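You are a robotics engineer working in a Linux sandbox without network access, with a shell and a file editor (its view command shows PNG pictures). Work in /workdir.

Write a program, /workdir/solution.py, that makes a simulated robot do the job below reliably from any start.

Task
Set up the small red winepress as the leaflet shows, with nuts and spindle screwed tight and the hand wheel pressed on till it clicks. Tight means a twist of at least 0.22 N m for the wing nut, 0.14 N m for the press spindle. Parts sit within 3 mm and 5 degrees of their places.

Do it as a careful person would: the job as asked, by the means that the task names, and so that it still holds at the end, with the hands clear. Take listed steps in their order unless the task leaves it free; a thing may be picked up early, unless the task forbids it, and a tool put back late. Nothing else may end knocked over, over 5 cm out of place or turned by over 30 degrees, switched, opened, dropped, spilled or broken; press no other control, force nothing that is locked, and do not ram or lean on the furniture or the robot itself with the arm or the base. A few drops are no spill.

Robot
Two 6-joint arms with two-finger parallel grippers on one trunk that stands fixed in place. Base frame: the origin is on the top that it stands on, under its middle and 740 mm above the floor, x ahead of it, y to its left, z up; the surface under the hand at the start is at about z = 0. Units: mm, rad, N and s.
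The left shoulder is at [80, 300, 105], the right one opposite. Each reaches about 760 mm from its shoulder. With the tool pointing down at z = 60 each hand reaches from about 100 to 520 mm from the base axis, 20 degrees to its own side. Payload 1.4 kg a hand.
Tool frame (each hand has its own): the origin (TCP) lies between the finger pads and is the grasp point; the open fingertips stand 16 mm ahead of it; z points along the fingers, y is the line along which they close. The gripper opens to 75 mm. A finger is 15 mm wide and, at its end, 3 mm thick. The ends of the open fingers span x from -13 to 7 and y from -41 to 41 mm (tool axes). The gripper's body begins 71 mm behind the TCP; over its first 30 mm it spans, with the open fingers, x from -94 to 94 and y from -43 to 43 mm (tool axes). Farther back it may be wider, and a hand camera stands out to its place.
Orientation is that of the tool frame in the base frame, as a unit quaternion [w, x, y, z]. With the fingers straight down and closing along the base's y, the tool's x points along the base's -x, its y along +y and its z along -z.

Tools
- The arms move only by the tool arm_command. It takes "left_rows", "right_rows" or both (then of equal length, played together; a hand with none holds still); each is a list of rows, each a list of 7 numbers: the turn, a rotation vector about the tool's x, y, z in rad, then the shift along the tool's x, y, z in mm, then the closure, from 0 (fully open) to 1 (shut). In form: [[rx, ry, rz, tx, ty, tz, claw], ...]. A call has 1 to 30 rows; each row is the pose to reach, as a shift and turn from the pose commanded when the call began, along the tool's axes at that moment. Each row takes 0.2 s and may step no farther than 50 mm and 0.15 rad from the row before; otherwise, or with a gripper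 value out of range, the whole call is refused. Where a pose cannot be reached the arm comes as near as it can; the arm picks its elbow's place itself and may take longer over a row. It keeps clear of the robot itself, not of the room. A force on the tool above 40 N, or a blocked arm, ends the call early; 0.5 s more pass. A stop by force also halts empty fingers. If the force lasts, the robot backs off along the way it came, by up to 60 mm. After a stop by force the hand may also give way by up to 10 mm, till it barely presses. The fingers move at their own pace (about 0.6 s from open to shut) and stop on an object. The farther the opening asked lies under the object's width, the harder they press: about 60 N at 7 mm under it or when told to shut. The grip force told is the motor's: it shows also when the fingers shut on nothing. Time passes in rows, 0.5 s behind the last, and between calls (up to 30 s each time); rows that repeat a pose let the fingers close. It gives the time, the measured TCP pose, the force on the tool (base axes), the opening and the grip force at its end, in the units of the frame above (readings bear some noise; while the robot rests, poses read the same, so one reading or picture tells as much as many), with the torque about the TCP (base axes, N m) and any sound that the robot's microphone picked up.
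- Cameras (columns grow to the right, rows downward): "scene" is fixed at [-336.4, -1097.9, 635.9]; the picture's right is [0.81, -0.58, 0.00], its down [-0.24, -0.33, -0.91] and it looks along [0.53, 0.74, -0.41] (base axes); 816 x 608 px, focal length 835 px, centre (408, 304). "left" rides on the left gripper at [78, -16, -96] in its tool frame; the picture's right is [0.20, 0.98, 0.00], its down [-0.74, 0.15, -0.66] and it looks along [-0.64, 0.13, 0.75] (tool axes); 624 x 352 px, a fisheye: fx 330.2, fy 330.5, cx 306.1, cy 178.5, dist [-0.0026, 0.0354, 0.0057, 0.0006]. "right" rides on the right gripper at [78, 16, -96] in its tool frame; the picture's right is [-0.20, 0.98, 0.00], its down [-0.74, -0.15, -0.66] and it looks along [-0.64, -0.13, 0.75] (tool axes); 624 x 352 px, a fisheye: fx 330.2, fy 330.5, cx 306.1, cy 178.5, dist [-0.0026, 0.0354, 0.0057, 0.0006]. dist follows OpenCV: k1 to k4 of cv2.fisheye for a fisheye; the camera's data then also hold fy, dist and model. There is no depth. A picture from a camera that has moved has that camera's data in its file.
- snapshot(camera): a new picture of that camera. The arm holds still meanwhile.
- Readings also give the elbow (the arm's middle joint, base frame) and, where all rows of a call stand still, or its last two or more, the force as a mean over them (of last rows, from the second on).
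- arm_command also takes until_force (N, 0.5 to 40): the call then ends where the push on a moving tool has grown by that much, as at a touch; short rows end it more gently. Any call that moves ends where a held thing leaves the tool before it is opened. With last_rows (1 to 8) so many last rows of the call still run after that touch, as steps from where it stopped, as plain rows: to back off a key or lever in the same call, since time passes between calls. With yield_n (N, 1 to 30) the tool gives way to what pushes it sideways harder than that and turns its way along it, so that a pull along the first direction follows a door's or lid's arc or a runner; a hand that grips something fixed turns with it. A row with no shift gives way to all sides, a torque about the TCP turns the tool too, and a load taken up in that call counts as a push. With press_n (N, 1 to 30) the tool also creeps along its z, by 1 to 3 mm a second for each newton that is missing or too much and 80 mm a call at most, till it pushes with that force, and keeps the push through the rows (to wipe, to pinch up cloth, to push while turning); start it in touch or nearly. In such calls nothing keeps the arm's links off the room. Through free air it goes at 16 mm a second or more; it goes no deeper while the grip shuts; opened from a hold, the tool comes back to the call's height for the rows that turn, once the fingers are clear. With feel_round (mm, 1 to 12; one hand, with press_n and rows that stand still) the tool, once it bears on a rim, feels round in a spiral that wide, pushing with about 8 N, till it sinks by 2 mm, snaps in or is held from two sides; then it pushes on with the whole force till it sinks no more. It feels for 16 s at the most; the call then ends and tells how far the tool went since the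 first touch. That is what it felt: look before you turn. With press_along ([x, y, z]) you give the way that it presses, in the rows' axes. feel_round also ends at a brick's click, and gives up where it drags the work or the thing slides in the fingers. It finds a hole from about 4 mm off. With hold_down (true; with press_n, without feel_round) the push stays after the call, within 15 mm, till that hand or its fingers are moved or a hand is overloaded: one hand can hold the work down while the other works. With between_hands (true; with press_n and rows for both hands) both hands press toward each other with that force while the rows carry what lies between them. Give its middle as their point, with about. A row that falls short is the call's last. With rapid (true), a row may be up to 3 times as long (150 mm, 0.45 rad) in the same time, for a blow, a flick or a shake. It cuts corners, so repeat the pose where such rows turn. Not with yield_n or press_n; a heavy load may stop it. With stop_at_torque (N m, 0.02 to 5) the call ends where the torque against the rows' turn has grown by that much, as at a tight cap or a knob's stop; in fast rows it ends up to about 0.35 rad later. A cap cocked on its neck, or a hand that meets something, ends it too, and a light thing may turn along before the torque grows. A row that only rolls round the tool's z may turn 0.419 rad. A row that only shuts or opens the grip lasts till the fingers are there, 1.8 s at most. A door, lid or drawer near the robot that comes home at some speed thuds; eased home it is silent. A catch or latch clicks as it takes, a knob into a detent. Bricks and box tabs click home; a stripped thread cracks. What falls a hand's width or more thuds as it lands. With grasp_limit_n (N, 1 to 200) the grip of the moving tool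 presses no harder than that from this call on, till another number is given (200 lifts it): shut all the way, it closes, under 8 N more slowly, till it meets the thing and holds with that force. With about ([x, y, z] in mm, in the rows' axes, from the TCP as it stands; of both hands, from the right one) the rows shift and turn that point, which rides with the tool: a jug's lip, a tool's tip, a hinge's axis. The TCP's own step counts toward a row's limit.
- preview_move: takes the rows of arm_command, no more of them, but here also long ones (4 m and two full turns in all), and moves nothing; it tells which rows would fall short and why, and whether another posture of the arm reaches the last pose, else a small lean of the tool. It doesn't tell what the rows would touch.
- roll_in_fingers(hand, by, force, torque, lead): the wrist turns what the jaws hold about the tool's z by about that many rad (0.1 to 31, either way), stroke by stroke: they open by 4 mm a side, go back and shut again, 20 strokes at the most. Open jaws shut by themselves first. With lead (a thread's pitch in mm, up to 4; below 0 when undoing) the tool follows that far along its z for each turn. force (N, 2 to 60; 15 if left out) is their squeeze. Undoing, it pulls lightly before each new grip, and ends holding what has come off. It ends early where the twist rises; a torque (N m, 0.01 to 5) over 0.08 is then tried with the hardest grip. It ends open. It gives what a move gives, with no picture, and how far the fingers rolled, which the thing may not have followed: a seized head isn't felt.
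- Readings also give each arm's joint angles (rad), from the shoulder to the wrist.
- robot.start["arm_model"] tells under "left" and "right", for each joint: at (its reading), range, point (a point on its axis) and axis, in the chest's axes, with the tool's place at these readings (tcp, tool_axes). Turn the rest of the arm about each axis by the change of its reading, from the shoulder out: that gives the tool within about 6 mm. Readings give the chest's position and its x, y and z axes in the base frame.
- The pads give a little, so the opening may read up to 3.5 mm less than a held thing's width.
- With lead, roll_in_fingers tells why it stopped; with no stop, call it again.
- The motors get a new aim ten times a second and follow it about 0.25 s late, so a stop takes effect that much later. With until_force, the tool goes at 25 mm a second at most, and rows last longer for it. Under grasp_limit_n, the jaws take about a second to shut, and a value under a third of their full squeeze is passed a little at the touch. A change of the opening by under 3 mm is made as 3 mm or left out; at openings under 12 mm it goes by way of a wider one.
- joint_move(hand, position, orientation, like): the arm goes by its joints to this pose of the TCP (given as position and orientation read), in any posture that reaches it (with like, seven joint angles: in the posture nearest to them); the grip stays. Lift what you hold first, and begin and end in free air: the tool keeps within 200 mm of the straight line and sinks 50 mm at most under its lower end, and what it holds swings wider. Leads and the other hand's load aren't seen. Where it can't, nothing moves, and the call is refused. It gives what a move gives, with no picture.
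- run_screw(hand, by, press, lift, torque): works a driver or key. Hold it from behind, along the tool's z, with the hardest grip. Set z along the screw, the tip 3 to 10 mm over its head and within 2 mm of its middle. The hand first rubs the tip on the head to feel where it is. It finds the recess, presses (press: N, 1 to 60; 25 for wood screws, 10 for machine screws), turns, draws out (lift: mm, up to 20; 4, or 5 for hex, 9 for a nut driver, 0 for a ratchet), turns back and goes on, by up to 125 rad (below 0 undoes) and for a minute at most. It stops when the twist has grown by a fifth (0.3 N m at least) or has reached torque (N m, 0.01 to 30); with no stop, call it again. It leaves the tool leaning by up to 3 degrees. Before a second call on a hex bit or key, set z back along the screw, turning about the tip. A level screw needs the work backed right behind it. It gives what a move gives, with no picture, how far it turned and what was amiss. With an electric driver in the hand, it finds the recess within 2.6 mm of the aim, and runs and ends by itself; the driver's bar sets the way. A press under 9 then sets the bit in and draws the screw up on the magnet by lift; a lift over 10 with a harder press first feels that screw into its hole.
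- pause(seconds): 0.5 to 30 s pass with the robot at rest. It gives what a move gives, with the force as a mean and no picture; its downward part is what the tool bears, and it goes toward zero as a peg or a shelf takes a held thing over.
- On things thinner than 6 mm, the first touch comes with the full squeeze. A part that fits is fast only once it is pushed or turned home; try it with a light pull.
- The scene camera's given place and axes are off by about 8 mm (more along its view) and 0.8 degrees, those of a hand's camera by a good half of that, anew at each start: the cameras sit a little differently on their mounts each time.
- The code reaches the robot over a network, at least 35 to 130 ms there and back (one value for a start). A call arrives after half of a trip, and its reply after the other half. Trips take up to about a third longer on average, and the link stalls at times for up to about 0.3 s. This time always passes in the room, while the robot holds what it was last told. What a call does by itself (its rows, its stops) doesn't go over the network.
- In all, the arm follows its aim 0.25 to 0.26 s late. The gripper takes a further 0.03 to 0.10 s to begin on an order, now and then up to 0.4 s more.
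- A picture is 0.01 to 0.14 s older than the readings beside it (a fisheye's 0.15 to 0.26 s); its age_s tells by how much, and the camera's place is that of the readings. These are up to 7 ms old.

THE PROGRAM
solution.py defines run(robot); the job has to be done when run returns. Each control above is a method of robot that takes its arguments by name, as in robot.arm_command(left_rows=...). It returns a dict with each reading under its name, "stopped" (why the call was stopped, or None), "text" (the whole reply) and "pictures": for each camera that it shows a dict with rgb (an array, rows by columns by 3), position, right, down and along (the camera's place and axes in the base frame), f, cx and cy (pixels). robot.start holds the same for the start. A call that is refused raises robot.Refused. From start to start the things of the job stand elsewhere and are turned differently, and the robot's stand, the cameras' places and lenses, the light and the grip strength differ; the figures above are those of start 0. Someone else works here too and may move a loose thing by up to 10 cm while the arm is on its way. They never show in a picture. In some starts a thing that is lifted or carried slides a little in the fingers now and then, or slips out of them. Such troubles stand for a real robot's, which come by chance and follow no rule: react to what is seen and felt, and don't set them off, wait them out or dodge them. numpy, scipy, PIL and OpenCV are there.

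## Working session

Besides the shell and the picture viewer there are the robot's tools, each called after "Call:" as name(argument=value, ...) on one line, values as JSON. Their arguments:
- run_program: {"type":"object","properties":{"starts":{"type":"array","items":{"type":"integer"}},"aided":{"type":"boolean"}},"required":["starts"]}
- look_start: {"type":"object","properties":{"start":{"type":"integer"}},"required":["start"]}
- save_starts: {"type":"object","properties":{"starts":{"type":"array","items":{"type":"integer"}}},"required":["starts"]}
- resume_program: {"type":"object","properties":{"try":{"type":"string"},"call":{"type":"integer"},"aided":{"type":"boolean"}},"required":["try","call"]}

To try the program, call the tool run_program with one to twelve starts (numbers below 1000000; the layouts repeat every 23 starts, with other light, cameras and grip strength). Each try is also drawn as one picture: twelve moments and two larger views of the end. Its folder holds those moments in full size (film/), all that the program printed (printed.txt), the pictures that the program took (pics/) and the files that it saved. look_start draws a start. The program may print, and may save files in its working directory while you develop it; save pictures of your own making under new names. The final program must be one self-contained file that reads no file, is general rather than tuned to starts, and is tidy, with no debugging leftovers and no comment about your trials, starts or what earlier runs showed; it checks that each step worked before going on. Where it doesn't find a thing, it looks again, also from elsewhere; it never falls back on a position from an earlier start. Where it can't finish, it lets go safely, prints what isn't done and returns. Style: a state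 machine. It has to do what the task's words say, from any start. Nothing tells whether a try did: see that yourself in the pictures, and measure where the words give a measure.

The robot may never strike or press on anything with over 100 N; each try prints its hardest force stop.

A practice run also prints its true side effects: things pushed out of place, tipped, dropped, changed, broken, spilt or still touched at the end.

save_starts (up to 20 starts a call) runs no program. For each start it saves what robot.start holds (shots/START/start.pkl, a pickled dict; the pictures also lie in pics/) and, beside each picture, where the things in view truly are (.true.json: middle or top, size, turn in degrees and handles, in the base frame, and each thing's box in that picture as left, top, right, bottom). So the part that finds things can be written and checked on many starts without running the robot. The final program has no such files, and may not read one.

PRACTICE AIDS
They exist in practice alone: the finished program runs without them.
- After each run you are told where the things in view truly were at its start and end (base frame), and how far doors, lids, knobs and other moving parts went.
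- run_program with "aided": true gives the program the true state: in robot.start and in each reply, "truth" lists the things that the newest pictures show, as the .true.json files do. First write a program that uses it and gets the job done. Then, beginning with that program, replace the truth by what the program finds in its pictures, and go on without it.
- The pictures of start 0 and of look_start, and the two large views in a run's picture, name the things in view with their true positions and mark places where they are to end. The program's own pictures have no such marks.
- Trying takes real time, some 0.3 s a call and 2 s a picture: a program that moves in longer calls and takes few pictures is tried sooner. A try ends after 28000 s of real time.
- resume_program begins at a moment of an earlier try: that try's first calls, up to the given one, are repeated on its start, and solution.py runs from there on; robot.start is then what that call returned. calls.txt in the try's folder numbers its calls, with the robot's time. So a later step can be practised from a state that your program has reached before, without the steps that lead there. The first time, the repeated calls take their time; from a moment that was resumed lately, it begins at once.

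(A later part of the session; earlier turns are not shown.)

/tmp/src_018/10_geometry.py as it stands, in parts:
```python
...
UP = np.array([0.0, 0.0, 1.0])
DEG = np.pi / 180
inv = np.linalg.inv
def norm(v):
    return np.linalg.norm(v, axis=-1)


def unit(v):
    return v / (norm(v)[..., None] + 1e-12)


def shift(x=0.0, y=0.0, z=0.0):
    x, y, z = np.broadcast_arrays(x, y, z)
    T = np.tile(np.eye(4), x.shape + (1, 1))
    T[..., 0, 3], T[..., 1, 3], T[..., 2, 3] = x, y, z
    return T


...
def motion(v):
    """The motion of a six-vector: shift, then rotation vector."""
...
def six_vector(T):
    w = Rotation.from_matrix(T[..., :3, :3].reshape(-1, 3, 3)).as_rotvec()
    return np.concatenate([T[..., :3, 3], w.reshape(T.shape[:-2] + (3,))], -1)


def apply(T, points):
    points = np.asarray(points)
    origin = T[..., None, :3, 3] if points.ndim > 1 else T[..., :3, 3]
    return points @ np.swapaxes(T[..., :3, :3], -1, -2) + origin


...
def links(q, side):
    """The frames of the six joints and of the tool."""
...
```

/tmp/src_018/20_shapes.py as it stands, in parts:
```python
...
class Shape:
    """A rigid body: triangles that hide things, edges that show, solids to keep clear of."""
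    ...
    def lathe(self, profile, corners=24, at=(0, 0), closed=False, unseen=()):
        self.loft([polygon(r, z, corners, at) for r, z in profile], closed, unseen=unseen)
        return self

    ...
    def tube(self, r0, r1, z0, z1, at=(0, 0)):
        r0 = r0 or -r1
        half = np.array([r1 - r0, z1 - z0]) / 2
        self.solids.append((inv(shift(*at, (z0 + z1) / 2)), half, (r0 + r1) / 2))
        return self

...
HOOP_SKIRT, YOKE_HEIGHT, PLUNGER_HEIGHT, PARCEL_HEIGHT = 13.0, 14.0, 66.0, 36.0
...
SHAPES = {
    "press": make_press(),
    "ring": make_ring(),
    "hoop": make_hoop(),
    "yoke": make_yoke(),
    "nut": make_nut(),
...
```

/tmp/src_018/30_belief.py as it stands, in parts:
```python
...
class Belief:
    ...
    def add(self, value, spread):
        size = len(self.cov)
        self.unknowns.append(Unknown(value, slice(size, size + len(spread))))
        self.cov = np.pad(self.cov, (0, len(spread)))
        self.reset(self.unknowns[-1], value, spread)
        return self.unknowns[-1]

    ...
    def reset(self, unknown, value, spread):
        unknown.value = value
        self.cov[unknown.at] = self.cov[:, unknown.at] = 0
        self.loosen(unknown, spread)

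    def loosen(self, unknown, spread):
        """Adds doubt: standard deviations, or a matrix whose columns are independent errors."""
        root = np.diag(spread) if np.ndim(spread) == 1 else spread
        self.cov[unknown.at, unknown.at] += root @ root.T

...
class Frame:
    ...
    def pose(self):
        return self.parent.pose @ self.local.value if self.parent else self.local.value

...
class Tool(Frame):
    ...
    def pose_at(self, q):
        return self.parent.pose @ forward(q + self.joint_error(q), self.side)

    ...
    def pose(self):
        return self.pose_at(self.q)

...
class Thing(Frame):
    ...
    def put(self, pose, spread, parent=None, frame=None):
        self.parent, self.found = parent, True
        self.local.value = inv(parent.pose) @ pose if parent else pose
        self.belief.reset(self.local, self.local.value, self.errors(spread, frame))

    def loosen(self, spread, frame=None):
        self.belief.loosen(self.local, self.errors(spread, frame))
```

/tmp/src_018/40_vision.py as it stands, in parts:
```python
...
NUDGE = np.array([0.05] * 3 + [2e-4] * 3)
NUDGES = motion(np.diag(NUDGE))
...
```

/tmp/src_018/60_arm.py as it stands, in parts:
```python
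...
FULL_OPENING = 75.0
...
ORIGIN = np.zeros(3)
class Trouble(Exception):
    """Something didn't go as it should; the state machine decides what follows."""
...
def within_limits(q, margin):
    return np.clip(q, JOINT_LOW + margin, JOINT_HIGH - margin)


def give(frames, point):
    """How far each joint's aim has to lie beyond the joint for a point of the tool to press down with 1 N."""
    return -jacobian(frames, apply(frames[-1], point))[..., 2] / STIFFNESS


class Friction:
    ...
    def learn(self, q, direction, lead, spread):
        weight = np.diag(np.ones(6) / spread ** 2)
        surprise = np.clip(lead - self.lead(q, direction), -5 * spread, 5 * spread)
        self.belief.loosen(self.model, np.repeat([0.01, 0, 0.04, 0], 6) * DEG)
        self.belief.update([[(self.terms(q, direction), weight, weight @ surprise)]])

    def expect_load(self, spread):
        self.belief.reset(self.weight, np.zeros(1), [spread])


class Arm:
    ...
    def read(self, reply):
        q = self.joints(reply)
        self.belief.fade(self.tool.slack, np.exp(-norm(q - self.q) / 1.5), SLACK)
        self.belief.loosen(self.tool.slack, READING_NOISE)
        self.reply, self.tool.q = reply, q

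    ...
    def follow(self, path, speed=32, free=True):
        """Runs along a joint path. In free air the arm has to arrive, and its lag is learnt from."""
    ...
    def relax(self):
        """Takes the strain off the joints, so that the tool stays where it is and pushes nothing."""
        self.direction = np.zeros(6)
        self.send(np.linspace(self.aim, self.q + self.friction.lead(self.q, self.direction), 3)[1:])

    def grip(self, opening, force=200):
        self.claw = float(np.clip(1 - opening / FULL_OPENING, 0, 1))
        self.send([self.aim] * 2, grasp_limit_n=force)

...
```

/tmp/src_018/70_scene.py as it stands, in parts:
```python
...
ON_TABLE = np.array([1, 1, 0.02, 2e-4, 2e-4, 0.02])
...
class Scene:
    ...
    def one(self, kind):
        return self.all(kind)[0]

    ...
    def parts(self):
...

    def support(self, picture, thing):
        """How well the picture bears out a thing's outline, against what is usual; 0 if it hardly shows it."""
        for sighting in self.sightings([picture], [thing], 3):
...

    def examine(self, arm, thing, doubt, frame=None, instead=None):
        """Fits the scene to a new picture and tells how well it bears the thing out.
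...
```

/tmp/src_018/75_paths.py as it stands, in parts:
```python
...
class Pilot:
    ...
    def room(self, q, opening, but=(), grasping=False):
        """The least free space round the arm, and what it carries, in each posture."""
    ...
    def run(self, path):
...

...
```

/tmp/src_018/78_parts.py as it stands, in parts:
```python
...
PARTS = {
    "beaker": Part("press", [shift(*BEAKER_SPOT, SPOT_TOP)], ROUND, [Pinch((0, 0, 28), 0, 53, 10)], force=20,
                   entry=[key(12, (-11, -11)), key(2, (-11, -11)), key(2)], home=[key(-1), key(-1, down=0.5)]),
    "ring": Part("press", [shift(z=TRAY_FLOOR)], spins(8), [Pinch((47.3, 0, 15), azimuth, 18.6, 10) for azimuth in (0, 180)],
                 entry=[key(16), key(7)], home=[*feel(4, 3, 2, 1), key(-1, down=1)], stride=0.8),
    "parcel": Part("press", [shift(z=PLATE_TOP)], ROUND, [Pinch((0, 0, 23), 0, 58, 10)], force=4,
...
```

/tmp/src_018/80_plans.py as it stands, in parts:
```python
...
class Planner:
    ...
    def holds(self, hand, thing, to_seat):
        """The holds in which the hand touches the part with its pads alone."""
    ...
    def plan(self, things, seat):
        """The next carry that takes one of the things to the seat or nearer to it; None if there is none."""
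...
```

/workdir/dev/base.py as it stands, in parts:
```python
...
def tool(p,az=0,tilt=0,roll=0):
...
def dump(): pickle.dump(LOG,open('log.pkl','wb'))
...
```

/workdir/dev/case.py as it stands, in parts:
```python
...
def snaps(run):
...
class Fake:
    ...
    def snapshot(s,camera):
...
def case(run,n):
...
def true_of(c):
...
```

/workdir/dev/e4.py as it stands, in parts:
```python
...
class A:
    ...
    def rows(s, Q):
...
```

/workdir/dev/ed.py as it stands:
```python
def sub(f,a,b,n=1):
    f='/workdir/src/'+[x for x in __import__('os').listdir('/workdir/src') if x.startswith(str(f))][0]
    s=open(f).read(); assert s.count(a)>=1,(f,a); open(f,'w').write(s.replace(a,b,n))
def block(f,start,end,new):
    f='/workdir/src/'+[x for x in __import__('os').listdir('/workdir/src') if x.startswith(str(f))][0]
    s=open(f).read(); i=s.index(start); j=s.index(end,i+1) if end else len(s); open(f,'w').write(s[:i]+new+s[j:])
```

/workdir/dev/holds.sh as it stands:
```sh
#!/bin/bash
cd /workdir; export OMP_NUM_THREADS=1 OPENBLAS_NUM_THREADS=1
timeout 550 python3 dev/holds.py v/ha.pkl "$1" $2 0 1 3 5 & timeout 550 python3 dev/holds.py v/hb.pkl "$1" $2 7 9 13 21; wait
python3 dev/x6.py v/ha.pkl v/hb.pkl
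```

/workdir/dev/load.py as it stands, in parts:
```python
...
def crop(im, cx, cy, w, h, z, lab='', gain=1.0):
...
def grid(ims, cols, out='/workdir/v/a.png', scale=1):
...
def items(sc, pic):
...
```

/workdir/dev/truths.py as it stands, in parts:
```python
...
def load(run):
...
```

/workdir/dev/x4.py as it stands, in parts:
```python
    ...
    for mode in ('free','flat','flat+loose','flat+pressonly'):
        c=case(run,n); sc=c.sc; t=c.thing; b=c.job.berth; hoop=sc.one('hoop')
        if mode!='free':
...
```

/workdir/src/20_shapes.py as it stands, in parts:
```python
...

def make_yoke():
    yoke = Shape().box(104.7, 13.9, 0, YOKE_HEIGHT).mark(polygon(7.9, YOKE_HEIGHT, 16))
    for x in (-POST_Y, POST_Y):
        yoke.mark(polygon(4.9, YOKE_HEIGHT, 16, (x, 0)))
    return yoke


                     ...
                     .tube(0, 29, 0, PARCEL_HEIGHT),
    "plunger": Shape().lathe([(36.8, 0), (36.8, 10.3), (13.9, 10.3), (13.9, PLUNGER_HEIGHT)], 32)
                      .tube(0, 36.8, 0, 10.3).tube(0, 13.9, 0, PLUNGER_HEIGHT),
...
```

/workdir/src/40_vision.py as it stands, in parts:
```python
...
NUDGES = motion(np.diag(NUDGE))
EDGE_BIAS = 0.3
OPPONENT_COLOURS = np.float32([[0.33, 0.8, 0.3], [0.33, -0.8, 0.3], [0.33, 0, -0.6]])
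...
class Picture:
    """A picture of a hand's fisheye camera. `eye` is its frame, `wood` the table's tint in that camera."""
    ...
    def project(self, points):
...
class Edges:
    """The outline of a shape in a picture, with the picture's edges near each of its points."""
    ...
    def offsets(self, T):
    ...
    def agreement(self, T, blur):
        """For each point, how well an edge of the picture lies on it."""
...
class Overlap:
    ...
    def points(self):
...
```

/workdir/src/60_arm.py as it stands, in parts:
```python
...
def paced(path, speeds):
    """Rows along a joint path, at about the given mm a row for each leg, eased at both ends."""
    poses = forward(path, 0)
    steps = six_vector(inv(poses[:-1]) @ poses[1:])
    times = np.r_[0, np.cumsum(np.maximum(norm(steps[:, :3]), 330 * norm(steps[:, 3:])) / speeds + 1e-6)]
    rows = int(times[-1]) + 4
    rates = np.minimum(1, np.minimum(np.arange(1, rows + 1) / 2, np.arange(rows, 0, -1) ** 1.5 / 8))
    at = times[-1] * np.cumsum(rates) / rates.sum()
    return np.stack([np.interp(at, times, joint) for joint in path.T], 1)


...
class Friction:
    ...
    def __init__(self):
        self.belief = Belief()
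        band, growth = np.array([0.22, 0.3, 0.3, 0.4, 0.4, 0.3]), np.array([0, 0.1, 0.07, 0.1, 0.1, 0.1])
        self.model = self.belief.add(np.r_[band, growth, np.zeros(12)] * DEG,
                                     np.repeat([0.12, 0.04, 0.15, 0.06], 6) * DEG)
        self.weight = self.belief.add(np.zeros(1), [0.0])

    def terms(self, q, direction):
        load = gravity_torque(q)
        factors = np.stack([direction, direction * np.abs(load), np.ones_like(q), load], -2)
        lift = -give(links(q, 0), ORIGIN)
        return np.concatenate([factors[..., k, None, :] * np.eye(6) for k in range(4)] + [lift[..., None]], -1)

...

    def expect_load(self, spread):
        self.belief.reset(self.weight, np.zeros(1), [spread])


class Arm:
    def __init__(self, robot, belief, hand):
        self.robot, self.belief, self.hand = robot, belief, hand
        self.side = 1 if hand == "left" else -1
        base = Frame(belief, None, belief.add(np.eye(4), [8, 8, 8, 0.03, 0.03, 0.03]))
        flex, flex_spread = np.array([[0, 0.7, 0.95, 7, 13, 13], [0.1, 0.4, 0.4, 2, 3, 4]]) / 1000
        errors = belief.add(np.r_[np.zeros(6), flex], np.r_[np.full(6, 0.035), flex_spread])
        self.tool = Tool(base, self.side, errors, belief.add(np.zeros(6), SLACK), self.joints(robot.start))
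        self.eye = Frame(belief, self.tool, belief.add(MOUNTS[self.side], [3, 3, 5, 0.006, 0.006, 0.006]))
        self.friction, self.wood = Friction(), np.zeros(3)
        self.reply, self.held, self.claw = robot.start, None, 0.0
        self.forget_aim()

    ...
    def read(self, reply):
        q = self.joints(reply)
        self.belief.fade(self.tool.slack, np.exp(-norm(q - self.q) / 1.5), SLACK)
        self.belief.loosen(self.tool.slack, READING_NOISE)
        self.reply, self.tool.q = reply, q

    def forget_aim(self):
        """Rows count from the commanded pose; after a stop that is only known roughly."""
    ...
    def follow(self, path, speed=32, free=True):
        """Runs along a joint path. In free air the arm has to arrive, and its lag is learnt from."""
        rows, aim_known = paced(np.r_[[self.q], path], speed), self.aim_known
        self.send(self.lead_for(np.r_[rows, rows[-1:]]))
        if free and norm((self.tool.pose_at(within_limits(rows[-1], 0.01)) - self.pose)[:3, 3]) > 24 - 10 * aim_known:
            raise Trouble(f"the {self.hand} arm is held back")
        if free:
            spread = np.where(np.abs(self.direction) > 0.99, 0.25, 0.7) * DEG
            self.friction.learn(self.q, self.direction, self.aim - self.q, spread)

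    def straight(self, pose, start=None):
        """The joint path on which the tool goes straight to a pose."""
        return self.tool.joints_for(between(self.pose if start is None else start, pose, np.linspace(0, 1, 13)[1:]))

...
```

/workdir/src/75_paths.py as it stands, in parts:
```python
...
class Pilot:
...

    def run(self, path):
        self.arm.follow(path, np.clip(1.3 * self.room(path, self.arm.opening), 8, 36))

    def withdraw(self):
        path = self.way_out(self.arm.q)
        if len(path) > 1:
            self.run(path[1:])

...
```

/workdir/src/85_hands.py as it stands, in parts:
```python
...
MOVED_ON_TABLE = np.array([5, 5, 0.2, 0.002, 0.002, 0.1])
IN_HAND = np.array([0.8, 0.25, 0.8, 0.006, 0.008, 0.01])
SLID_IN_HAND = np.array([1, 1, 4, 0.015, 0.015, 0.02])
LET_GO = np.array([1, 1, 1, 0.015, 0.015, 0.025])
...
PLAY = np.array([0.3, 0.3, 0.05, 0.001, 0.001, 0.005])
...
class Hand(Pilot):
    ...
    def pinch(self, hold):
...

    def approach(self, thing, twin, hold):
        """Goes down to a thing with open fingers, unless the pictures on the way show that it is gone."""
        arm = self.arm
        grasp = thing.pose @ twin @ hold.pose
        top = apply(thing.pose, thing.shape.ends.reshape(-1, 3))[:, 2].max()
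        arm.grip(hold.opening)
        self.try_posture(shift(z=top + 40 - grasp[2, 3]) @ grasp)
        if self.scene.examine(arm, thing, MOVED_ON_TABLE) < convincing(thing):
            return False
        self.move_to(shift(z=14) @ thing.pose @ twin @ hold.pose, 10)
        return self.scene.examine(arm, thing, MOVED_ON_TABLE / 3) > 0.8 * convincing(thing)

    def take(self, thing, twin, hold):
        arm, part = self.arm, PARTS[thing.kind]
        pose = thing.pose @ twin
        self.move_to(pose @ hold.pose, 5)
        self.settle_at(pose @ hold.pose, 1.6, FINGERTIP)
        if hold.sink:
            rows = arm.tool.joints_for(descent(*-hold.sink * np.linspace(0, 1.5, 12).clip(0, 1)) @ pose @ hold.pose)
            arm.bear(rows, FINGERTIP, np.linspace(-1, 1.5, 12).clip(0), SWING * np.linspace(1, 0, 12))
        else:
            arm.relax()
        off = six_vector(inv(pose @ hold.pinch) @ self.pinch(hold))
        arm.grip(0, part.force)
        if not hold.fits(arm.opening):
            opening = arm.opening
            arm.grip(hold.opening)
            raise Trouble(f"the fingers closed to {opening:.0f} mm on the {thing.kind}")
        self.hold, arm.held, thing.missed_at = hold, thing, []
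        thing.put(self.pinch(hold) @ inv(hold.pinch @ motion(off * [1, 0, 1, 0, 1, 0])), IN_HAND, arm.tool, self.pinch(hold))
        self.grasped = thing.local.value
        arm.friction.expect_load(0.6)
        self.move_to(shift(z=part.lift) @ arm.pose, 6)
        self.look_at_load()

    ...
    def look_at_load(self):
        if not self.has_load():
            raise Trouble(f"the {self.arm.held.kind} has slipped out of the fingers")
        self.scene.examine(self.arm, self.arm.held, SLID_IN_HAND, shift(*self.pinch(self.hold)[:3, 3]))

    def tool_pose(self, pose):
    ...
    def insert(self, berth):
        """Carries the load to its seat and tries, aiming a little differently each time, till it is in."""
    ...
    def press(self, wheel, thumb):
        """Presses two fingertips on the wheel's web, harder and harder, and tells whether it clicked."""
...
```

```bash
cd /workdir; export OMP_NUM_THREADS=1 OPENBLAS_NUM_THREADS=1
cat > dev/edit1.py <<'E'
exec(open('/workdir/dev/ed.py').read())
sub(40,"EDGE_BIAS = 0.3","EDGE_BIAS = 0.5")
# --- arm
sub(60,"""    times = np.r_[0, np.cumsum(np.maximum(norm(steps[:, :3]), 330 * norm(steps[:, 3:])) / speeds + 1e-6)]
""","""    lengths = np.max([norm(steps[:, :3]), 330 * norm(steps[:, 3:]), 240 * np.abs(np.diff(path, axis=0)).max(1)], 0)
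    times = np.r_[0, np.cumsum(lengths / speeds + 1e-6)]
""")
sub(60,"""        self.weight = self.belief.add(np.zeros(1), [0.0])
""","""        self.weight, self.load_at = self.belief.add(np.zeros(1), [0.0]), ORIGIN
""")
sub(60,"lift = -give(links(q, 0), ORIGIN)","lift = -give(links(q, 0), self.load_at)")
sub(60,"""    def expect_load(self, spread):
        self.belief.reset(self.weight, np.zeros(1), [spread])
""","""    def expect_load(self, weight, point=ORIGIN):
        self.belief.reset(self.weight, np.array([weight]), [0.2 * weight])
        self.load_at = point
""")
sub(60,"self.reply, self.held, self.claw = robot.start, None, 0.0","self.reply, self.held, self.claw, self.clicked = robot.start, None, 0.0, False")
sub(60,"""        self.reply, self.tool.q = reply, q
""","""        self.reply, self.tool.q = reply, q
        self.clicked |= any(sound in str(reply.get("heard")) for sound in ("click", "snap"))
""")
block(60,"        if free and norm(","    def straight","""        if free:
            spread = np.where(np.abs(self.direction) > 0.99, 0.25, 0.7) * DEG
            self.friction.learn(self.q, self.direction, self.aim - self.q, spread)
            if norm((self.tool.pose_at(within_limits(rows[-1], 0.01)) - self.pose)[:3, 3]) > 26 - 9 * aim_known:
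                raise Trouble(f"the {self.hand} arm is held back")

""")
# --- paths
sub(75,"""    def run(self, path):
        self.arm.follow(path, np.clip(1.3 * self.room(path, self.arm.opening), 8, 36))
""","""    def run(self, path, free=True):
        self.arm.follow(path, np.clip(1.3 * self.room(path, self.arm.opening), 8, 36), free)
""")
sub(75,"self.run(path[1:])","self.run(path[1:], False)")
# --- hands
sub(85,"arm.friction.expect_load(0.6)","arm.friction.expect_load(part.weight, apply(thing.local.value, thing.shape.middle))")
sub(85,"""        self.scene.examine(self.arm, self.arm.held, SLID_IN_HAND, shift(*self.pinch(self.hold)[:3, 3]))
""","""        pinch = shift(*self.pinch(self.hold)[:3, 3])
        self.scene.examine(self.arm, self.arm.held, SLID_IN_HAND, pinch, self.arm.pose @ self.grasped)
""")
sub(85,"""        arm.relax()
        thing.put(thing.pose, LET_GO, parent)
        arm.held = None
        arm.grip(min(FULL_OPENING, arm.opening + 9))
        arm.friction.expect_load(0)
""","""        arm.friction.expect_load(0.0)
        arm.relax()
        thing.put(thing.pose, LET_GO, parent)
        arm.held = None
        arm.grip(min(FULL_OPENING, arm.opening + 9))
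""")
E
python3 dev/edit1.py; cat dev/load.py; cat dev/ov.py; grep -n "plunger" runs/018_start3/dev.txt | cut -c1-120
```

```text
import glob, pickle, sys, time
for _f in sorted(glob.glob('/workdir/src/*.py')): exec(compile(open(_f).read(), _f, 'exec'))
np.set_printoptions(precision=2, suppress=True, linewidth=200)
def readlog(run):
    run = '/workdir/runs/' + run
    with open(run + '/log.pkl', 'rb') as f:
        while True:
            try: n, k, r = pickle.load(f)
            except Exception: return
            if isinstance(r, dict):
                for p in (r.get('pictures') or {}).values(): p['rgb'] = cv2.imdecode(p['rgb'], 1)
            yield n, k, r
def crop(im, cx, cy, w, h, z, lab='', gain=1.0):
    M = np.float32([[z, 0, -(cx - w / 2) * z + (z - 1) / 2], [0, z, -(cy - h / 2) * z + (z - 1) / 2]])
    o = cv2.warpAffine(im, M, (int(w * z), int(h * z)), flags=cv2.INTER_CUBIC)
    if gain != 1: o = (255 * (o / 255.) ** (1 / gain)).astype(np.uint8)
    o = np.ascontiguousarray(o[..., ::-1]); cv2.putText(o, str(lab), (3, 16), 0, .55, (0, 255, 255), 2); return o
def grid(ims, cols, out='/workdir/v/a.png', scale=1):
    h = max(i.shape[0] for i in ims); w = max(i.shape[1] for i in ims); rows = -(-len(ims) // cols); S = np.zeros((rows * h, cols * w, 3), np.uint8)
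    for k, i in enumerate(ims): r, c = divmod(k, cols); S[r * h:r * h + i.shape[0], c * w:c * w + i.shape[1]] = i
    cv2.imwrite(out, S if scale == 1 else cv2.resize(S, None, fx=scale, fy=scale, interpolation=cv2.INTER_AREA))
class Replay:
    class Refused(Exception): pass
    class End(BaseException): pass
    def __init__(s, run, stop=1e9):
        s.it = readlog(run); s.start = next(s.it)[2]; s.truth = {}; s.n = 0; s.stop = stop; s.note(s.start)
    def note(s, r):
        for t in r.get('truth') or []: s.truth[(t['name'].split()[-1], *t['centre'][:2])] = t
    def __getattr__(s, name):
        if name.startswith('__'): raise AttributeError(name)
        def call(**k):
            s.n += 1
            n, k0, r = next(s.it, (None,) * 3)
            if n != name or s.n > s.stop: raise s.End(f'call {s.n}: {name} vs {n}')
            if isinstance(r, str): raise s.Refused(r)
            s.note(r); return r
        return call
def draw(pic, items, z=2, gain=1.2, box=None, lab=''):
    x0, y0, w, h = box or (0, 0, *pic.size); im = crop(pic.rgb, x0 + w / 2, y0 + h / 2, w, h, z, lab, gain)
    for i, (sh, T) in enumerate(items):
        P, *_ = outline(sh, T, 5 / z / 330); P = apply(T, P); P = P[pic.inside(pic.project(P))]
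        for j, (o, U) in enumerate(items):
            if j != i: P = P[~hidden(P, apply(U, o.triangles))]
        for u, v in (pic.project(P) - [x0, y0] + .5) * z - .5: cv2.rectangle(im, (int(u), int(v)), (int(u) + 1, int(v) + (z > 2)), (0, 255, 0), -1)
    return im
def items(sc, pic):
    into = inv(pic.eye.pose); M = inv(pic.eye.local.value)
    return [(t.shape, into @ t.pose) for t in sc.things if t.known] + [(FINGERS[s], M @ shift(y=s * pic.opening / 2)) for s in (1, -1)]
exec(open('/workdir/dev/keep.py').read())
import sys,glob,cv2,numpy as np
# ov.py run cols scale [x0,y0,w,h] names...
run,cols,scale,*names=sys.argv[1:];box=None
if names and ',' in names[0]: box=list(map(int,names.pop(0).split(',')))
fs=[f'/workdir/runs/{run}/ov/{int(n):04d}.jpg' if '/' not in n else f'/workdir/runs/{n.split("/")[0]}/ov/{int(n.split("/")[1]):04d}.jpg' for n in names] or sorted(glob.glob(f'/workdir/runs/{run}/ov/*.jpg'))
ims=[]
for f in fs:
    im=cv2.imread(f)
    if box: im=im[box[1]:box[1]+box[3],box[0]:box[0]+box[2]].copy();cv2.putText(im,f[-8:-4],(5,22),0,.7,(0,255,255),2)
    ims.append(cv2.resize(im,None,fx=float(scale),fy=float(scale),interpolation=cv2.INTER_AREA))
cols=int(cols);ims+=[ims[0]*0]*(-len(ims)%cols)
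cv2.imwrite('/workdir/v/a.png',np.vstack([np.hstack(ims[i:i+cols]) for i in range(0,len(ims),cols)]))
252:[356]  plan plunger right cost 1.2 w 27.8 pitch 25 spot False seat (0.0 0.0 97.0 | 0.0 0.0 0.0)
253:[356] FETCH plunger t 853 real 1156 cpu 117
254:[360]  examine plunger sup 0.98 moved (0.2 0.1 0.0 | -0.0 -0.0 -0.0) tool (0.1 -1.4 -0.3 | 0.4 0.1 0.1)
255:[362]  examine plunger sup 0.91 moved (0.3 0.0 -0.0 | -0.0 -0.0 -0.0) tool (-0.2 1.0 0.2 | -0.2 0.0 -0.3)
256:[367]  examine plunger sup 0.92 moved (-0.4 -0.5 0.6 | 0.2 0.2 0.2) tool (0.6 -0.8 0.3 | 0.1 0.1 0.2)
258:[367] INSERT plunger t 876 real 1177 cpu 119
259:[369]  examine plunger sup 1.00 moved (0.0 0.1 -0.0 | -0.2 -0.0 0.1) tool (0.3 1.2 -0.2 | -0.2 0.1 0.0)
260:[372]  examine plunger sup 1.15 moved (0.0 0.2 -0.0 | -0.2 -0.0 0.1) tool (-0.2 0.3 0.2 | -0.1 -0.0 0.0)
265:[377] CHECK plunger t 904 real 1214 cpu 122
266:[379]  examine plunger sup 1.11 moved (-0.5 0.6 -0.0 | -0.3 0.1 0.7) tool (0.3 -0.1 -0.1 | 0.1 0.1 -0.1)
268:[379] ADVANCE plunger t 906 real 1218 cpu 124
269:[379] CHOOSE plunger t 906 real 1218 cpu 124
```

```bash
cd /workdir; export OMP_NUM_THREADS=1 OPENBLAS_NUM_THREADS=1
cat > dev/y3.py <<'E'
exec(open('/workdir/dev/case.py').read())
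ims=[]
for run,n in (('018_start3',360),('018_start3',362),('018_start3',379),('018_start3',367)):
    c=case(run,n); c.sc.examine(c.arm,c.thing,c.doubt,c.frame,c.instead); pic=c.arm.snapshot()
    uv=pic.project(apply(inv(pic.eye.pose),apply(c.thing.pose,[0,0,40.])))
    ims.append(crop(pic.rgb,*uv,200,170,2.6,n,1.3))
grid(ims,2)
E
python3 dev/y3.py
```

```text
(no output)
```

View /workdir/v/a.png

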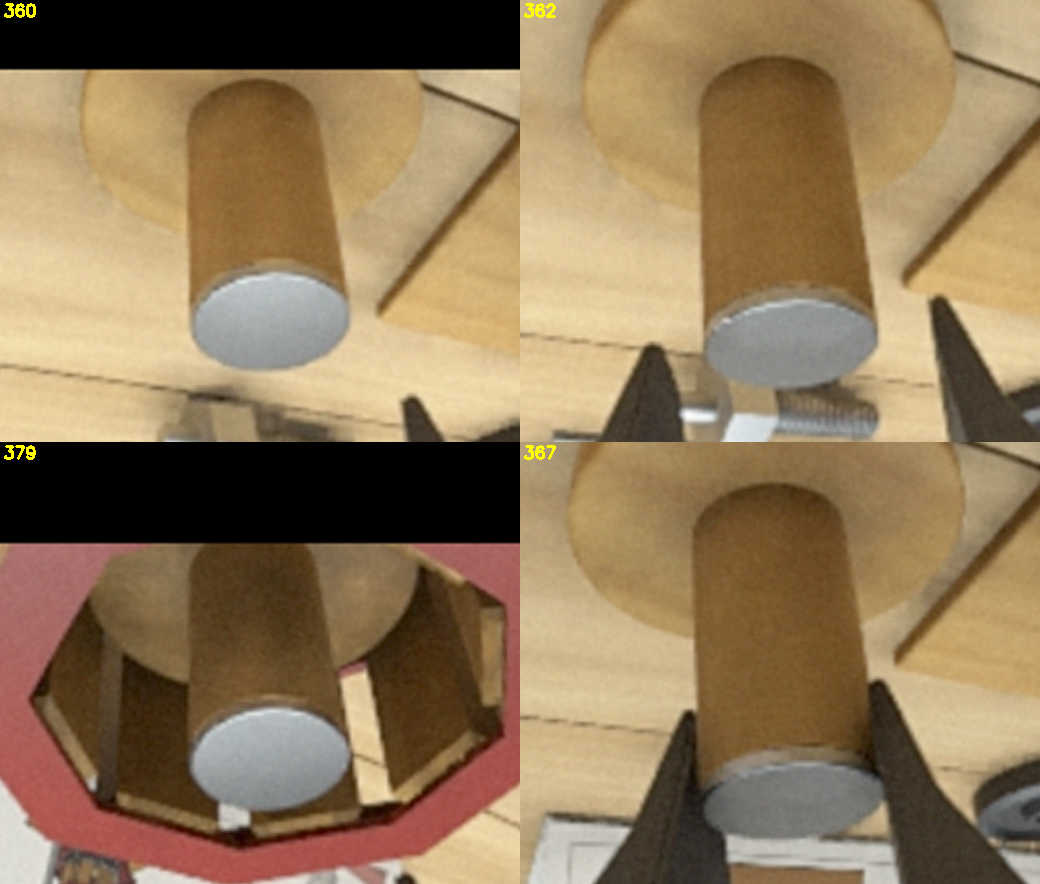

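```bash
cd /workdir; export OMP_NUM_THREADS=1 OPENBLAS_NUM_THREADS=1
cat > dev/y4.py <<'E'
exec(open('/workdir/dev/case.py').read())
V=[]
for s in (0,1,3,5,7,9,13,21):
    run=f'018_start{s}'
    for n,who,kind,q,g,near in pickle.load(open(f'/workdir/cases/{run}.idx','rb')):
        if kind!='plunger': continue
        c=case(run,n); sc=c.sc; sc.examine(c.arm,c.thing,c.doubt,c.frame,c.instead); pic=c.arm.snapshot(); into=inv(pic.eye.pose)
        scr=[pic.gripper]+[apply(into@t.pose,t.shape.triangles) for t in sc.parts() if t is not c.thing and norm(t.middle-c.thing.middle)<150]
        pic.eye=None
        V.append((s,n,who,pic,into@c.thing.pose,scr))
pickle.dump([(s,n,w,pic.__dict__,T,scr) for s,n,w,pic,T,scr in V],open('v/plunger.pkl','wb')); print(len(V))
E
time python3 dev/y4.py
cat > dev/y5.py <<'E'
exec(open('/workdir/dev/load.py').read())
V=[]
for s,n,w,d,T,scr in pickle.load(open('v/plunger.pkl','rb')):
    p=Picture.__new__(Picture); p.__dict__=d; V.append([s,n,w,p,T,scr])
def make(P): 
    Rd,hd,Rs,Hs,Rc=P
    return Shape().lathe([(Rd,0),(Rd,hd),(Rs,hd),(Rs,Hs),(Rc,Hs),(Rc,66)],48,unseen=(4,))
P=np.array([36.5,10.5,13.9,64,13.])
for it in range(8):
    sh=make(P); H=np.zeros((5,5)); g=np.zeros(5); sup=[]; res={}
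    for v in V:
        s,n,w,p,T,scr=v
        e=Edges(p,sh,T,scr,2.5)
        if e.count<40: continue
        r=norm(e.points[:,:2]); z=e.points[:,2]; rad=unit(e.points*[1,1,0]); ring=np.abs(e.tangents[:,2])<0.5
        D=np.zeros((5,e.count,3))
        disc=r>20; cap=~disc&(z>P[3]+0.01); stem=~disc&~cap
        D[0,disc]=rad[disc]; D[2,stem]=rad[stem]; D[4,cap]=rad[cap]
        D[1,ring&(np.abs(z-P[1])<0.01)]=UP; D[3,ring&(np.abs(z-P[3])<0.01)]=UP
        o=e.offsets(T); mis=e.found-o[:,None]; sh_=e.trust*np.exp(-0.5*(mis/0.8)**2); tot=sh_.sum(1); m=(sh_*mis).sum(1)/(tot+1e-9); W=tot/(tot+.15)
        Jp=((e.offsets(T@NUDGES)-o)/NUDGE[:,None])[:5]
        Js=np.array([((p.project(apply(T,e.points+0.05*d))-e.uv)*e.across).sum(-1)-o for d in D])/0.05
        A=(Jp*W)@Jp.T+np.diag([1,1,1,1e4,1e4])*0.3; B=(Jp*W)@Js.T; gp=(Jp*W)@m
        H+=(Js*W)@Js.T-B.T@np.linalg.solve(A,B); g+=(Js*W)@m-B.T@np.linalg.solve(A,gp)
        v[4]=T@motion(np.r_[np.linalg.solve(A,gp),0]); sup.append(e.agreement(T,.9).mean())
        for name,k in dict(dbot=disc&ring&(z<1),dtop=disc&ring&(z>1),foot=stem&ring&(z<20),side=stem&~ring,stop=stem&ring&(z>20),cap=cap&ring).items():
            sg=np.sign(Js[[0,2,4]].sum(0)); res.setdefault(name,[]).append(((m*sg*W)[k].sum(),W[k].sum(),k.sum()))
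    H[0,0]+=1e5; g[0]+=1e5*(36.5-P[0])
    if it>1: P=P+np.linalg.solve(H,g)
    print(P,np.mean(sup),{k:(round(np.sum(a,0)[0]/np.sum(a,0)[1],2),round(np.sum(a,0)[1]/np.sum(a,0)[2],2),int(np.sum(a,0)[2])) for k,a in res.items()})
E
time python3 dev/y5.py 2>&1 | sed 's/np.float64//g'
```

```text
51
[36.5 10.5 13.9 64.  13. ] 0.5585748087244274 {'dbot': ((0.56), (0.76), 475), 'dtop': ((0.19), (0.73), 2409), 'foot': ((-0.67), (0.76), 579), 'side': ((0.35), (0.79), 1823), 'stop': ((0.57), (0.49), 1024), 'cap': ((0.67), (0.63), 1773)}
[36.5 10.5 13.9 64.  13. ] 0.6200886769314947 {'dbot': ((0.2), (0.79), 469), 'dtop': ((-0.1), (0.75), 2399), 'foot': ((-0.77), (0.71), 581), 'side': ((0.17), (0.81), 1836), 'stop': ((0.41), (0.55), 1043), 'cap': ((0.53), (0.71), 1801)}
[36.5  10.7  13.94 63.68 13.53] 0.6330984150445517 {'dbot': ((0.15), (0.79), 471), 'dtop': ((-0.17), (0.74), 2399), 'foot': ((-0.79), (0.68), 578), 'side': ((0.1), (0.8), 1850), 'stop': ((0.29), (0.59), 1049), 'cap': ((0.46), (0.73), 1811)}
[36.5  10.78 13.93 63.53 13.68] 0.6577427577058913 {'dbot': ((0.14), (0.79), 471), 'dtop': ((-0.22), (0.72), 2409), 'foot': ((-0.72), (0.73), 589), 'side': ((-0.01), (0.8), 1835), 'stop': ((-0.09), (0.62), 1000), 'cap': ((-0.11), (0.78), 1834)}
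[36.5  10.83 13.94 63.49 13.76] 0.6823545635776277 {'dbot': ((0.05), (0.79), 465), 'dtop': ((-0.12), (0.74), 2407), 'foot': ((-0.7), (0.73), 581), 'side': ((0.1), (0.81), 1828), 'stop': ((-0.12), (0.63), 975), 'cap': ((-0.08), (0.79), 1834)}
[36.5  10.85 13.94 63.5  13.8 ] 0.6906704893260843 {'dbot': ((-0.03), (0.79), 461), 'dtop': ((-0.06), (0.75), 2398), 'foot': ((-0.73), (0.72), 576), 'side': ((0.12), (0.81), 1822), 'stop': ((-0.11), (0.64), 973), 'cap': ((-0.04), (0.8), 1825)}
[36.5  10.86 13.94 63.51 13.82] 0.6960810302993191 {'dbot': ((-0.07), (0.79), 460), 'dtop': ((-0.03), (0.75), 2402), 'foot': ((-0.73), (0.72), 587), 'side': ((0.14), (0.81), 1820), 'stop': ((-0.07), (0.64), 957), 'cap': ((-0.02), (0.8), 1826)}
[36.5  10.86 13.95 63.52 13.84] 0.6963191837853591 {'dbot': ((-0.09), (0.79), 459), 'dtop': ((-0.02), (0.75), 2400), 'foot': ((-0.73), (0.72), 588), 'side': ((0.15), (0.81), 1815), 'stop': ((-0.05), (0.64), 953), 'cap': ((-0.01), (0.8), 1823)}
real	0m43.479s
user	0m40.923s
sys	0m2.491s

real	0m1.713s
user	0m1.376s
sys	0m0.335s
```

```bash
cd /workdir; export OMP_NUM_THREADS=1 OPENBLAS_NUM_THREADS=1
cat > dev/edit2.py <<'E'
exec(open('/workdir/dev/ed.py').read())
block(20,'    "plunger": Shape()','    "block"','    "plunger": make_plunger(),\n')
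sub(20,"def make_yoke():",'''def make_plunger():
    profile = [(36.5, 0), (36.5, 10.9), (13.95, 11.9), (13.95, 63.5), (13.3, 64), (13.85, 64), (13.85, PLUNGER_HEIGHT)]
    return Shape().lathe(profile, 32, unseen=(4, 5)).tube(0, 36.5, 0, 11).tube(0, 14, 0, PLUNGER_HEIGHT)


def make_yoke():''')
E
python3 dev/edit2.py; dev/holds.sh "" plunger;  dev/holds.sh "SHAPES['plunger']=Shape().lathe([(36.8, 0), (36.8, 10.3), (13.9, 10.3), (13.9, PLUNGER_HEIGHT)], 32)" plunger
```

```text
plunger 17 sup min 0.81 mean 1.00 rot rms 0.52
    w 27.8 17 mean along/across/z [1.13 0.   0.31] sd [0.34 0.3  0.35] max [1.72 0.55 1.01]
plunger 17 sup min 0.80 mean 0.98 rot rms 0.36
    w 27.8 17 mean along/across/z [1.82 0.03 0.24] sd [0.35 0.28 0.42] max [2.6  0.55 1.05]
```

```bash
cd /workdir; export OMP_NUM_THREADS=1 OPENBLAS_NUM_THREADS=1
cat > dev/holds.py <<'E'
# open-loop replay of each hold (from the approach on) with the present estimator: holds.py OUT 'python overrides' kinds starts...
exec(open('/workdir/dev/case.py').read())
sys.path.insert(0,'/workdir/dev'); from truths import load as loadlog
exec(sys.argv[2]); KINDS=sys.argv[3].split(',')
rows=[]
for s in map(int,sys.argv[4:]):
    run=f'018_start{s}'; c=None; count=0; L=loadlog(run); I=pickle.load(open(f'/workdir/cases/{run}.idx','rb'))
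    def upto(n):
        global at
        for k in range(at+1,n+1):
            r=L[k][2]
            if L[k][0]!='snapshot' and isinstance(r,dict): c.arm.clicked=False; c.arm.read(r)
        at=n; c.arm.robot=Fake(snaps(run).get(n)); c.truth=L[n][2].get('truth') or []
    for i,(n,who,kind,q,g,near) in enumerate(I):
        if who!='look_at_load' or (kind not in KINDS and KINDS!=['all']): continue
        if I[i-1][1]=='approach':
            c=case(run,I[i-2][0]); at=c.n; count=0; sc=c.sc; hand=c.job.plan.hand; thing=c.thing; plan=c.job.plan; hold=plan.hold
            for t in sc.things: t.shape=SHAPES[t.kind]
            if thing.parent is None: thing.loosen(ON_TABLE)
            sc.examine(c.arm,thing,MOVED_ON_TABLE); upto(I[i-1][0]); sc.examine(c.arm,thing,MOVED_ON_TABLE/3)
            upto(n-3); pose=thing.pose@plan.twin
            off=six_vector(inv(pose@hold.pinch)@hand.pinch(hold)); upto(n-2)
            hand.hold,c.arm.held=hold,thing
            thing.put(hand.pinch(hold)@inv(hold.pinch@motion(off*[1,0,1,0,1,0])),IN_HAND,c.arm.tool,hand.pinch(hold)); hand.grasped=thing.local.value
        else:
            count+=1
            if count>5: continue
            if count>1: sc.one(PARTS[kind].base).loosen(PLAY)
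        upto(n); hand.look_at_load(); pic=c.arm.snapshot()
        if not near: continue
        t=true_of(c); P=sc.press.pose; est=apply(inv(P),c.thing.middle); sight=unit((c.thing.middle-c.arm.eye.pose[:3,3])*[1,1,0])@P[:3,:3]
        rows.append(dict(s=s,n=n,kind=kind,est=est,true=t and t['centre'],sight=sight,sup=sc.support(pic,c.thing),base=0,press=0,pitch=hand.hold.pitch/DEG,w=hand.hold.width,moved=six_vector(inv(hand.grasped)@c.thing.local.value)))
pickle.dump(rows,open(sys.argv[1],'wb'))
E
time dev/holds.sh "" plunger,parcel,beaker,hoop
```

```text
beaker 23 sup min 0.85 mean 1.04 rot rms 0.30
    w 53.0 23 mean along/across/z [ 0.21 -0.01 -0.29] sd [0.5  0.34 0.56] max [1.12 0.64 1.56]
parcel 16 sup min 0.95 mean 1.33 rot rms 0.60
    w 58.0 16 mean along/across/z [ 0.3  -0.16 -1.53] sd [0.36 0.26 0.39] max [0.92 0.69 2.  ]
hoop 17 sup min 1.00 mean 1.08 rot rms 0.22
    w 15.0 17 mean along/across/z [ 0.18 -0.24  0.53] sd [0.37 0.36 0.42] max [0.86 0.96 1.36]
plunger 17 sup min 0.81 mean 0.99 rot rms 0.48
    w 27.8 17 mean along/across/z [ 1.07 -0.01  0.38] sd [0.31 0.3  0.33] max [1.86 0.5  1.15]
real	0m54.089s
user	1m41.550s
sys	0m3.687s
```

```bash
cd /workdir; export OMP_NUM_THREADS=1 OPENBLAS_NUM_THREADS=1
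sed -i 's/^            if thing.parent is None: thing.loosen(ON_TABLE)/&\n            globals().get("hook",lambda c:0)(c)/' dev/holds.py
dev/holds.sh "
def hook(c):
    c.sc.one('hoop').loosen(np.array([1.5,1.5,.1,.003,.003,.01]))
    for st in c.sc.all('stave'): st.loosen(np.array([.3,.3,0,.015,.015,0]),st.pose)
" plunger; python3 - <<'E'
import pickle,numpy as np
np.set_printoptions(precision=2,suppress=True,linewidth=200)
AX={0:(353,-110),1:(353,240),3:(303,-110),5:(353,-160),7:(353,-110),9:(303,-110),13:(353,240),21:(353,-160)}
for f in 'ab':
    for r in pickle.load(open(f'/workdir/v/h{f}.pkl','rb')): print(r['s'],r['n'],r['est'],r['true'] and np.array(r['true'])-[*AX[r['s']],0],r['sight'],r['pitch'],r['moved'][:3],np.degrees(r['moved'][3:]))
E
```

```text
plunger 17 sup min 0.81 mean 0.99 rot rms 0.47
    w 27.8 17 mean along/across/z [ 1.01 -0.07  0.25] sd [0.27 0.27 0.35] max [1.65 0.5  1.03]
0 463 [ -2.16  -1.53 192.33] [ -3.  -2. 192.] [ 0.92  0.39 -0.  ] 25.0 [-0.18 -0.27 -0.18] [-0.35  0.03  0.16]
0 466 [ -2.06   0.26 133.85] [ -3.   0. 134.] [ 0.92  0.39 -0.  ] 25.0 [-0.21 -0.19 -0.18] [-0.37  0.03  0.01]
1 334 [ -1.32   1.58 194.22] [ -2.   2. 194.] [ 0.99 -0.1   0.  ] 45.0 [ 0.32  0.27 -0.85] [-0.11 -0.12  0.04]
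1 337 [  0.59   0.33 135.63] [ -1.   1. 136.] [ 0.99 -0.1   0.  ] 45.0 [ 0.14  0.01 -0.83] [-0.02  0.02 -0.03]
3 369 [ -4.32   0.53 192.92] [ -5.   0. 192.] [0.79 0.61 0.  ] 25.0 [-0.22 -0.14  0.71] [-0.06  0.1   0.14]
3 372 [  0.2    0.66 135.12] [ -1.   0. 135.] [0.8 0.6 0. ] 25.0 [-0.16 -0.13  0.7 ] [-0.15  0.14 -0.1 ]
5 583 [ -1.66  -2.28 193.  ] [ -3.  -2. 193.] [0.99 0.15 0.  ] 25.0 [ 0.01  0.   -0.17] [ 0.05 -0.01  0.09]
5 586 [ -2.26  -0.03 133.97] [ -3.   0. 134.] [0.99 0.15 0.  ] 25.0 [-0.06  0.09 -0.1 ] [-0.05  0.01  0.07]
7 392 [ -1.58   0.53 191.27] [ -2.   0. 191.] [0.93 0.38 0.  ] 29.999999999999996 [-0.25  0.2   0.69] [-0.14  0.15  0.13]
7 395 [ -0.95   0.56 135.49] [ -2.   0. 135.] [0.93 0.38 0.  ] 29.999999999999996 [-0.15  0.06  0.63] [-0.12  0.06  0.03]
9 528 [ -3.65  -3.96 183.44] [ -5.  -4. 183.] [0.94 0.35 0.  ] 25.0 [-0.23  1.66 -6.35] [ 0.94 -0.02  0.03]
9 531 [ -1.05  -1.71 133.9 ] [ -2.  -2. 134.] [0.94 0.35 0.  ] 25.0 [-0.29  1.87 -6.46] [1.04 0.06 0.06]
9 540 [  0.12  -0.95 136.39] [ -1.  -1. 136.] [0.94 0.33 0.  ] 25.0 [-0.3   1.9  -6.43] [1.06 0.08 0.08]
13 344 [ -1.34  -0.71 192.29] [ -2.  -1. 192.] [ 0.99  0.15 -0.  ] 29.999999999999996 [-0.22  0.22  0.41] [-0.09  0.24 -0.16]
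13 347 [ -0.92   0.21 134.13] [ -2.   0. 134.] [ 0.99  0.16 -0.  ] 29.999999999999996 [-0.18 -0.04  0.32] [-0.12  0.13 -0.01]
21 422 [ -1.32  -0.41 193.03] [ -2.  -1. 192.] [0.93 0.38 0.  ] 25.0 [-0.1  -0.31  0.84] [0.01 0.   0.04]
21 425 [ -1.33  -0.36 135.34] [ -2.  -1. 135.] [0.92 0.38 0.  ] 25.0 [-0.08 -0.05  0.9 ] [-0.09  0.05  0.06]
```

```bash
cd /workdir; export OMP_NUM_THREADS=1 OPENBLAS_NUM_THREADS=1
sed -i "s/        c=case(run,n); sc=c.sc; t=c.thing; b=c.job.berth; hoop=sc.one('hoop')/&; t.shape=SHAPES['plunger']/" dev/x4.py; python3 dev/x4.py; python3 dev/truths.py 018_start1 plunger | cut -c1-100;  python3 dev/truths.py 018_start3 plunger | cut -c1-100
```

```text
0 true (0, -3) | free [ 1.05 -2.48 -0.17] 1.01 | flat [ 0.97 -2.54 -0.03] 1.01 | flat+loose [ 0.84 -2.59 -0.04] 1.05 hoop [-1.16  1.53] | flat+pressonly [ 0.86 -2.53 -0.04] 1.04 sight [ 0.6   0.25 -0.76]
1 true (-1, 2) | free [-0.1   1.28  0.36] 0.94 | flat [-0.2   1.31  0.06] 0.98 | flat+loose [-0.64  1.52  0.03] 0.97 hoop [-3.36  1.21] | flat+pressonly [-1.21  1.45 -0.01] 1.03 sight [ 0.8  -0.1  -0.59]
3 true (-1.5, -2) | free [-0.93 -1.24 -0.06] 1.03 | flat [-1.07 -1.41  0.02] 1.03 | flat+loose [-1.19 -1.4   0.01] 1.03 hoop [-1.76  1.19] | flat+pressonly [-1.23 -1.35  0.02] 1.03 sight [ 0.54  0.39 -0.75]
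7 true (-1, 0) | free [-0.77  0.75 -0.15] 1.08 | flat [-0.71  0.79 -0.03] 1.06 | flat+loose [-0.81  0.62 -0.03] 1.04 hoop [-0.92 -0.81] | flat+pressonly [-0.74  0.71 -0.02] 1.06 sight [ 0.64  0.27 -0.72]
9 true (-2, -1) | free [-0.61 -0.46 -0.56] 1.05 | flat [-0.99 -0.66 -0.04] 1.06 | flat+loose [-1.18 -0.81 -0.06] 1.05 hoop [-2.67  1.02] | flat+pressonly [-1.02 -0.76 -0.05] 1.04 sight [ 0.59  0.22 -0.78]
13 true (-1.3, 0.7) | free [-0.05  0.27 -0.12] 1.00 | flat [-0.21  0.39 -0.01] 1.02 | flat+loose [-0.48  0.42 -0.02] 1.00 hoop [-3.19 -0.2 ] | flat+pressonly [-0.47  0.48 -0.03] 1.02 sight [ 0.65  0.11 -0.75]
21 true (0, 1) | free [0.17 1.68 0.23] 1.14 | flat [0.32 1.71 0.01] 1.14 | flat+loose [0.32 1.53 0.01] 1.16 hoop [-0.16 -0.52] | flat+pressonly [0.29 1.61 0.03] 1.15 sight [ 0.63  0.26 -0.73]
plunger 0 [([525.0, -130.0, 33.0], -93.0, 0)]
plunger 330 [([523.0, -129.0, 34.0], -93.0, 1)]
plunger 331 [([521.0, -126.0, 43.0], -93.0, 2)]
plunger 333 [([351.0, 242.0, 194.0], -64.0, 0)]
plunger 335 [([352.0, 239.0, 161.0], -65.0, 0)]
plunger 336 [([352.0, 241.0, 136.0], -64.0, 0)]
plunger 338 [([351.0, 240.0, 134.0], -64.0, 0)]
plunger 339 [([352.0, 242.0, 130.0], -64.0, 0)]
plunger 0 [([315.0, -295.0, 33.0], 72.0, 0)]
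plunger 366 [([314.0, -295.0, 47.0], 72.0, 0)]
plunger 368 [([298.0, -110.0, 192.0], 84.0, 1)]
plunger 370 [([301.0, -111.0, 158.0], 84.0, 0)]
plunger 371 [([302.0, -110.0, 135.0], 84.0, 0)]
plunger 373 [([301.0, -112.0, 134.0], 84.0, 1)]
plunger 374 [([302.0, -111.0, 135.0], 84.0, 0)]
plunger 375 [([302.0, -112.0, 130.0], 84.0, 0)]
plunger 872 [([303.0, -111.0, 130.0], 83.0, 0)]
plunger 890 [([303.0, -112.0, 130.0], 83.0, 0)]
```

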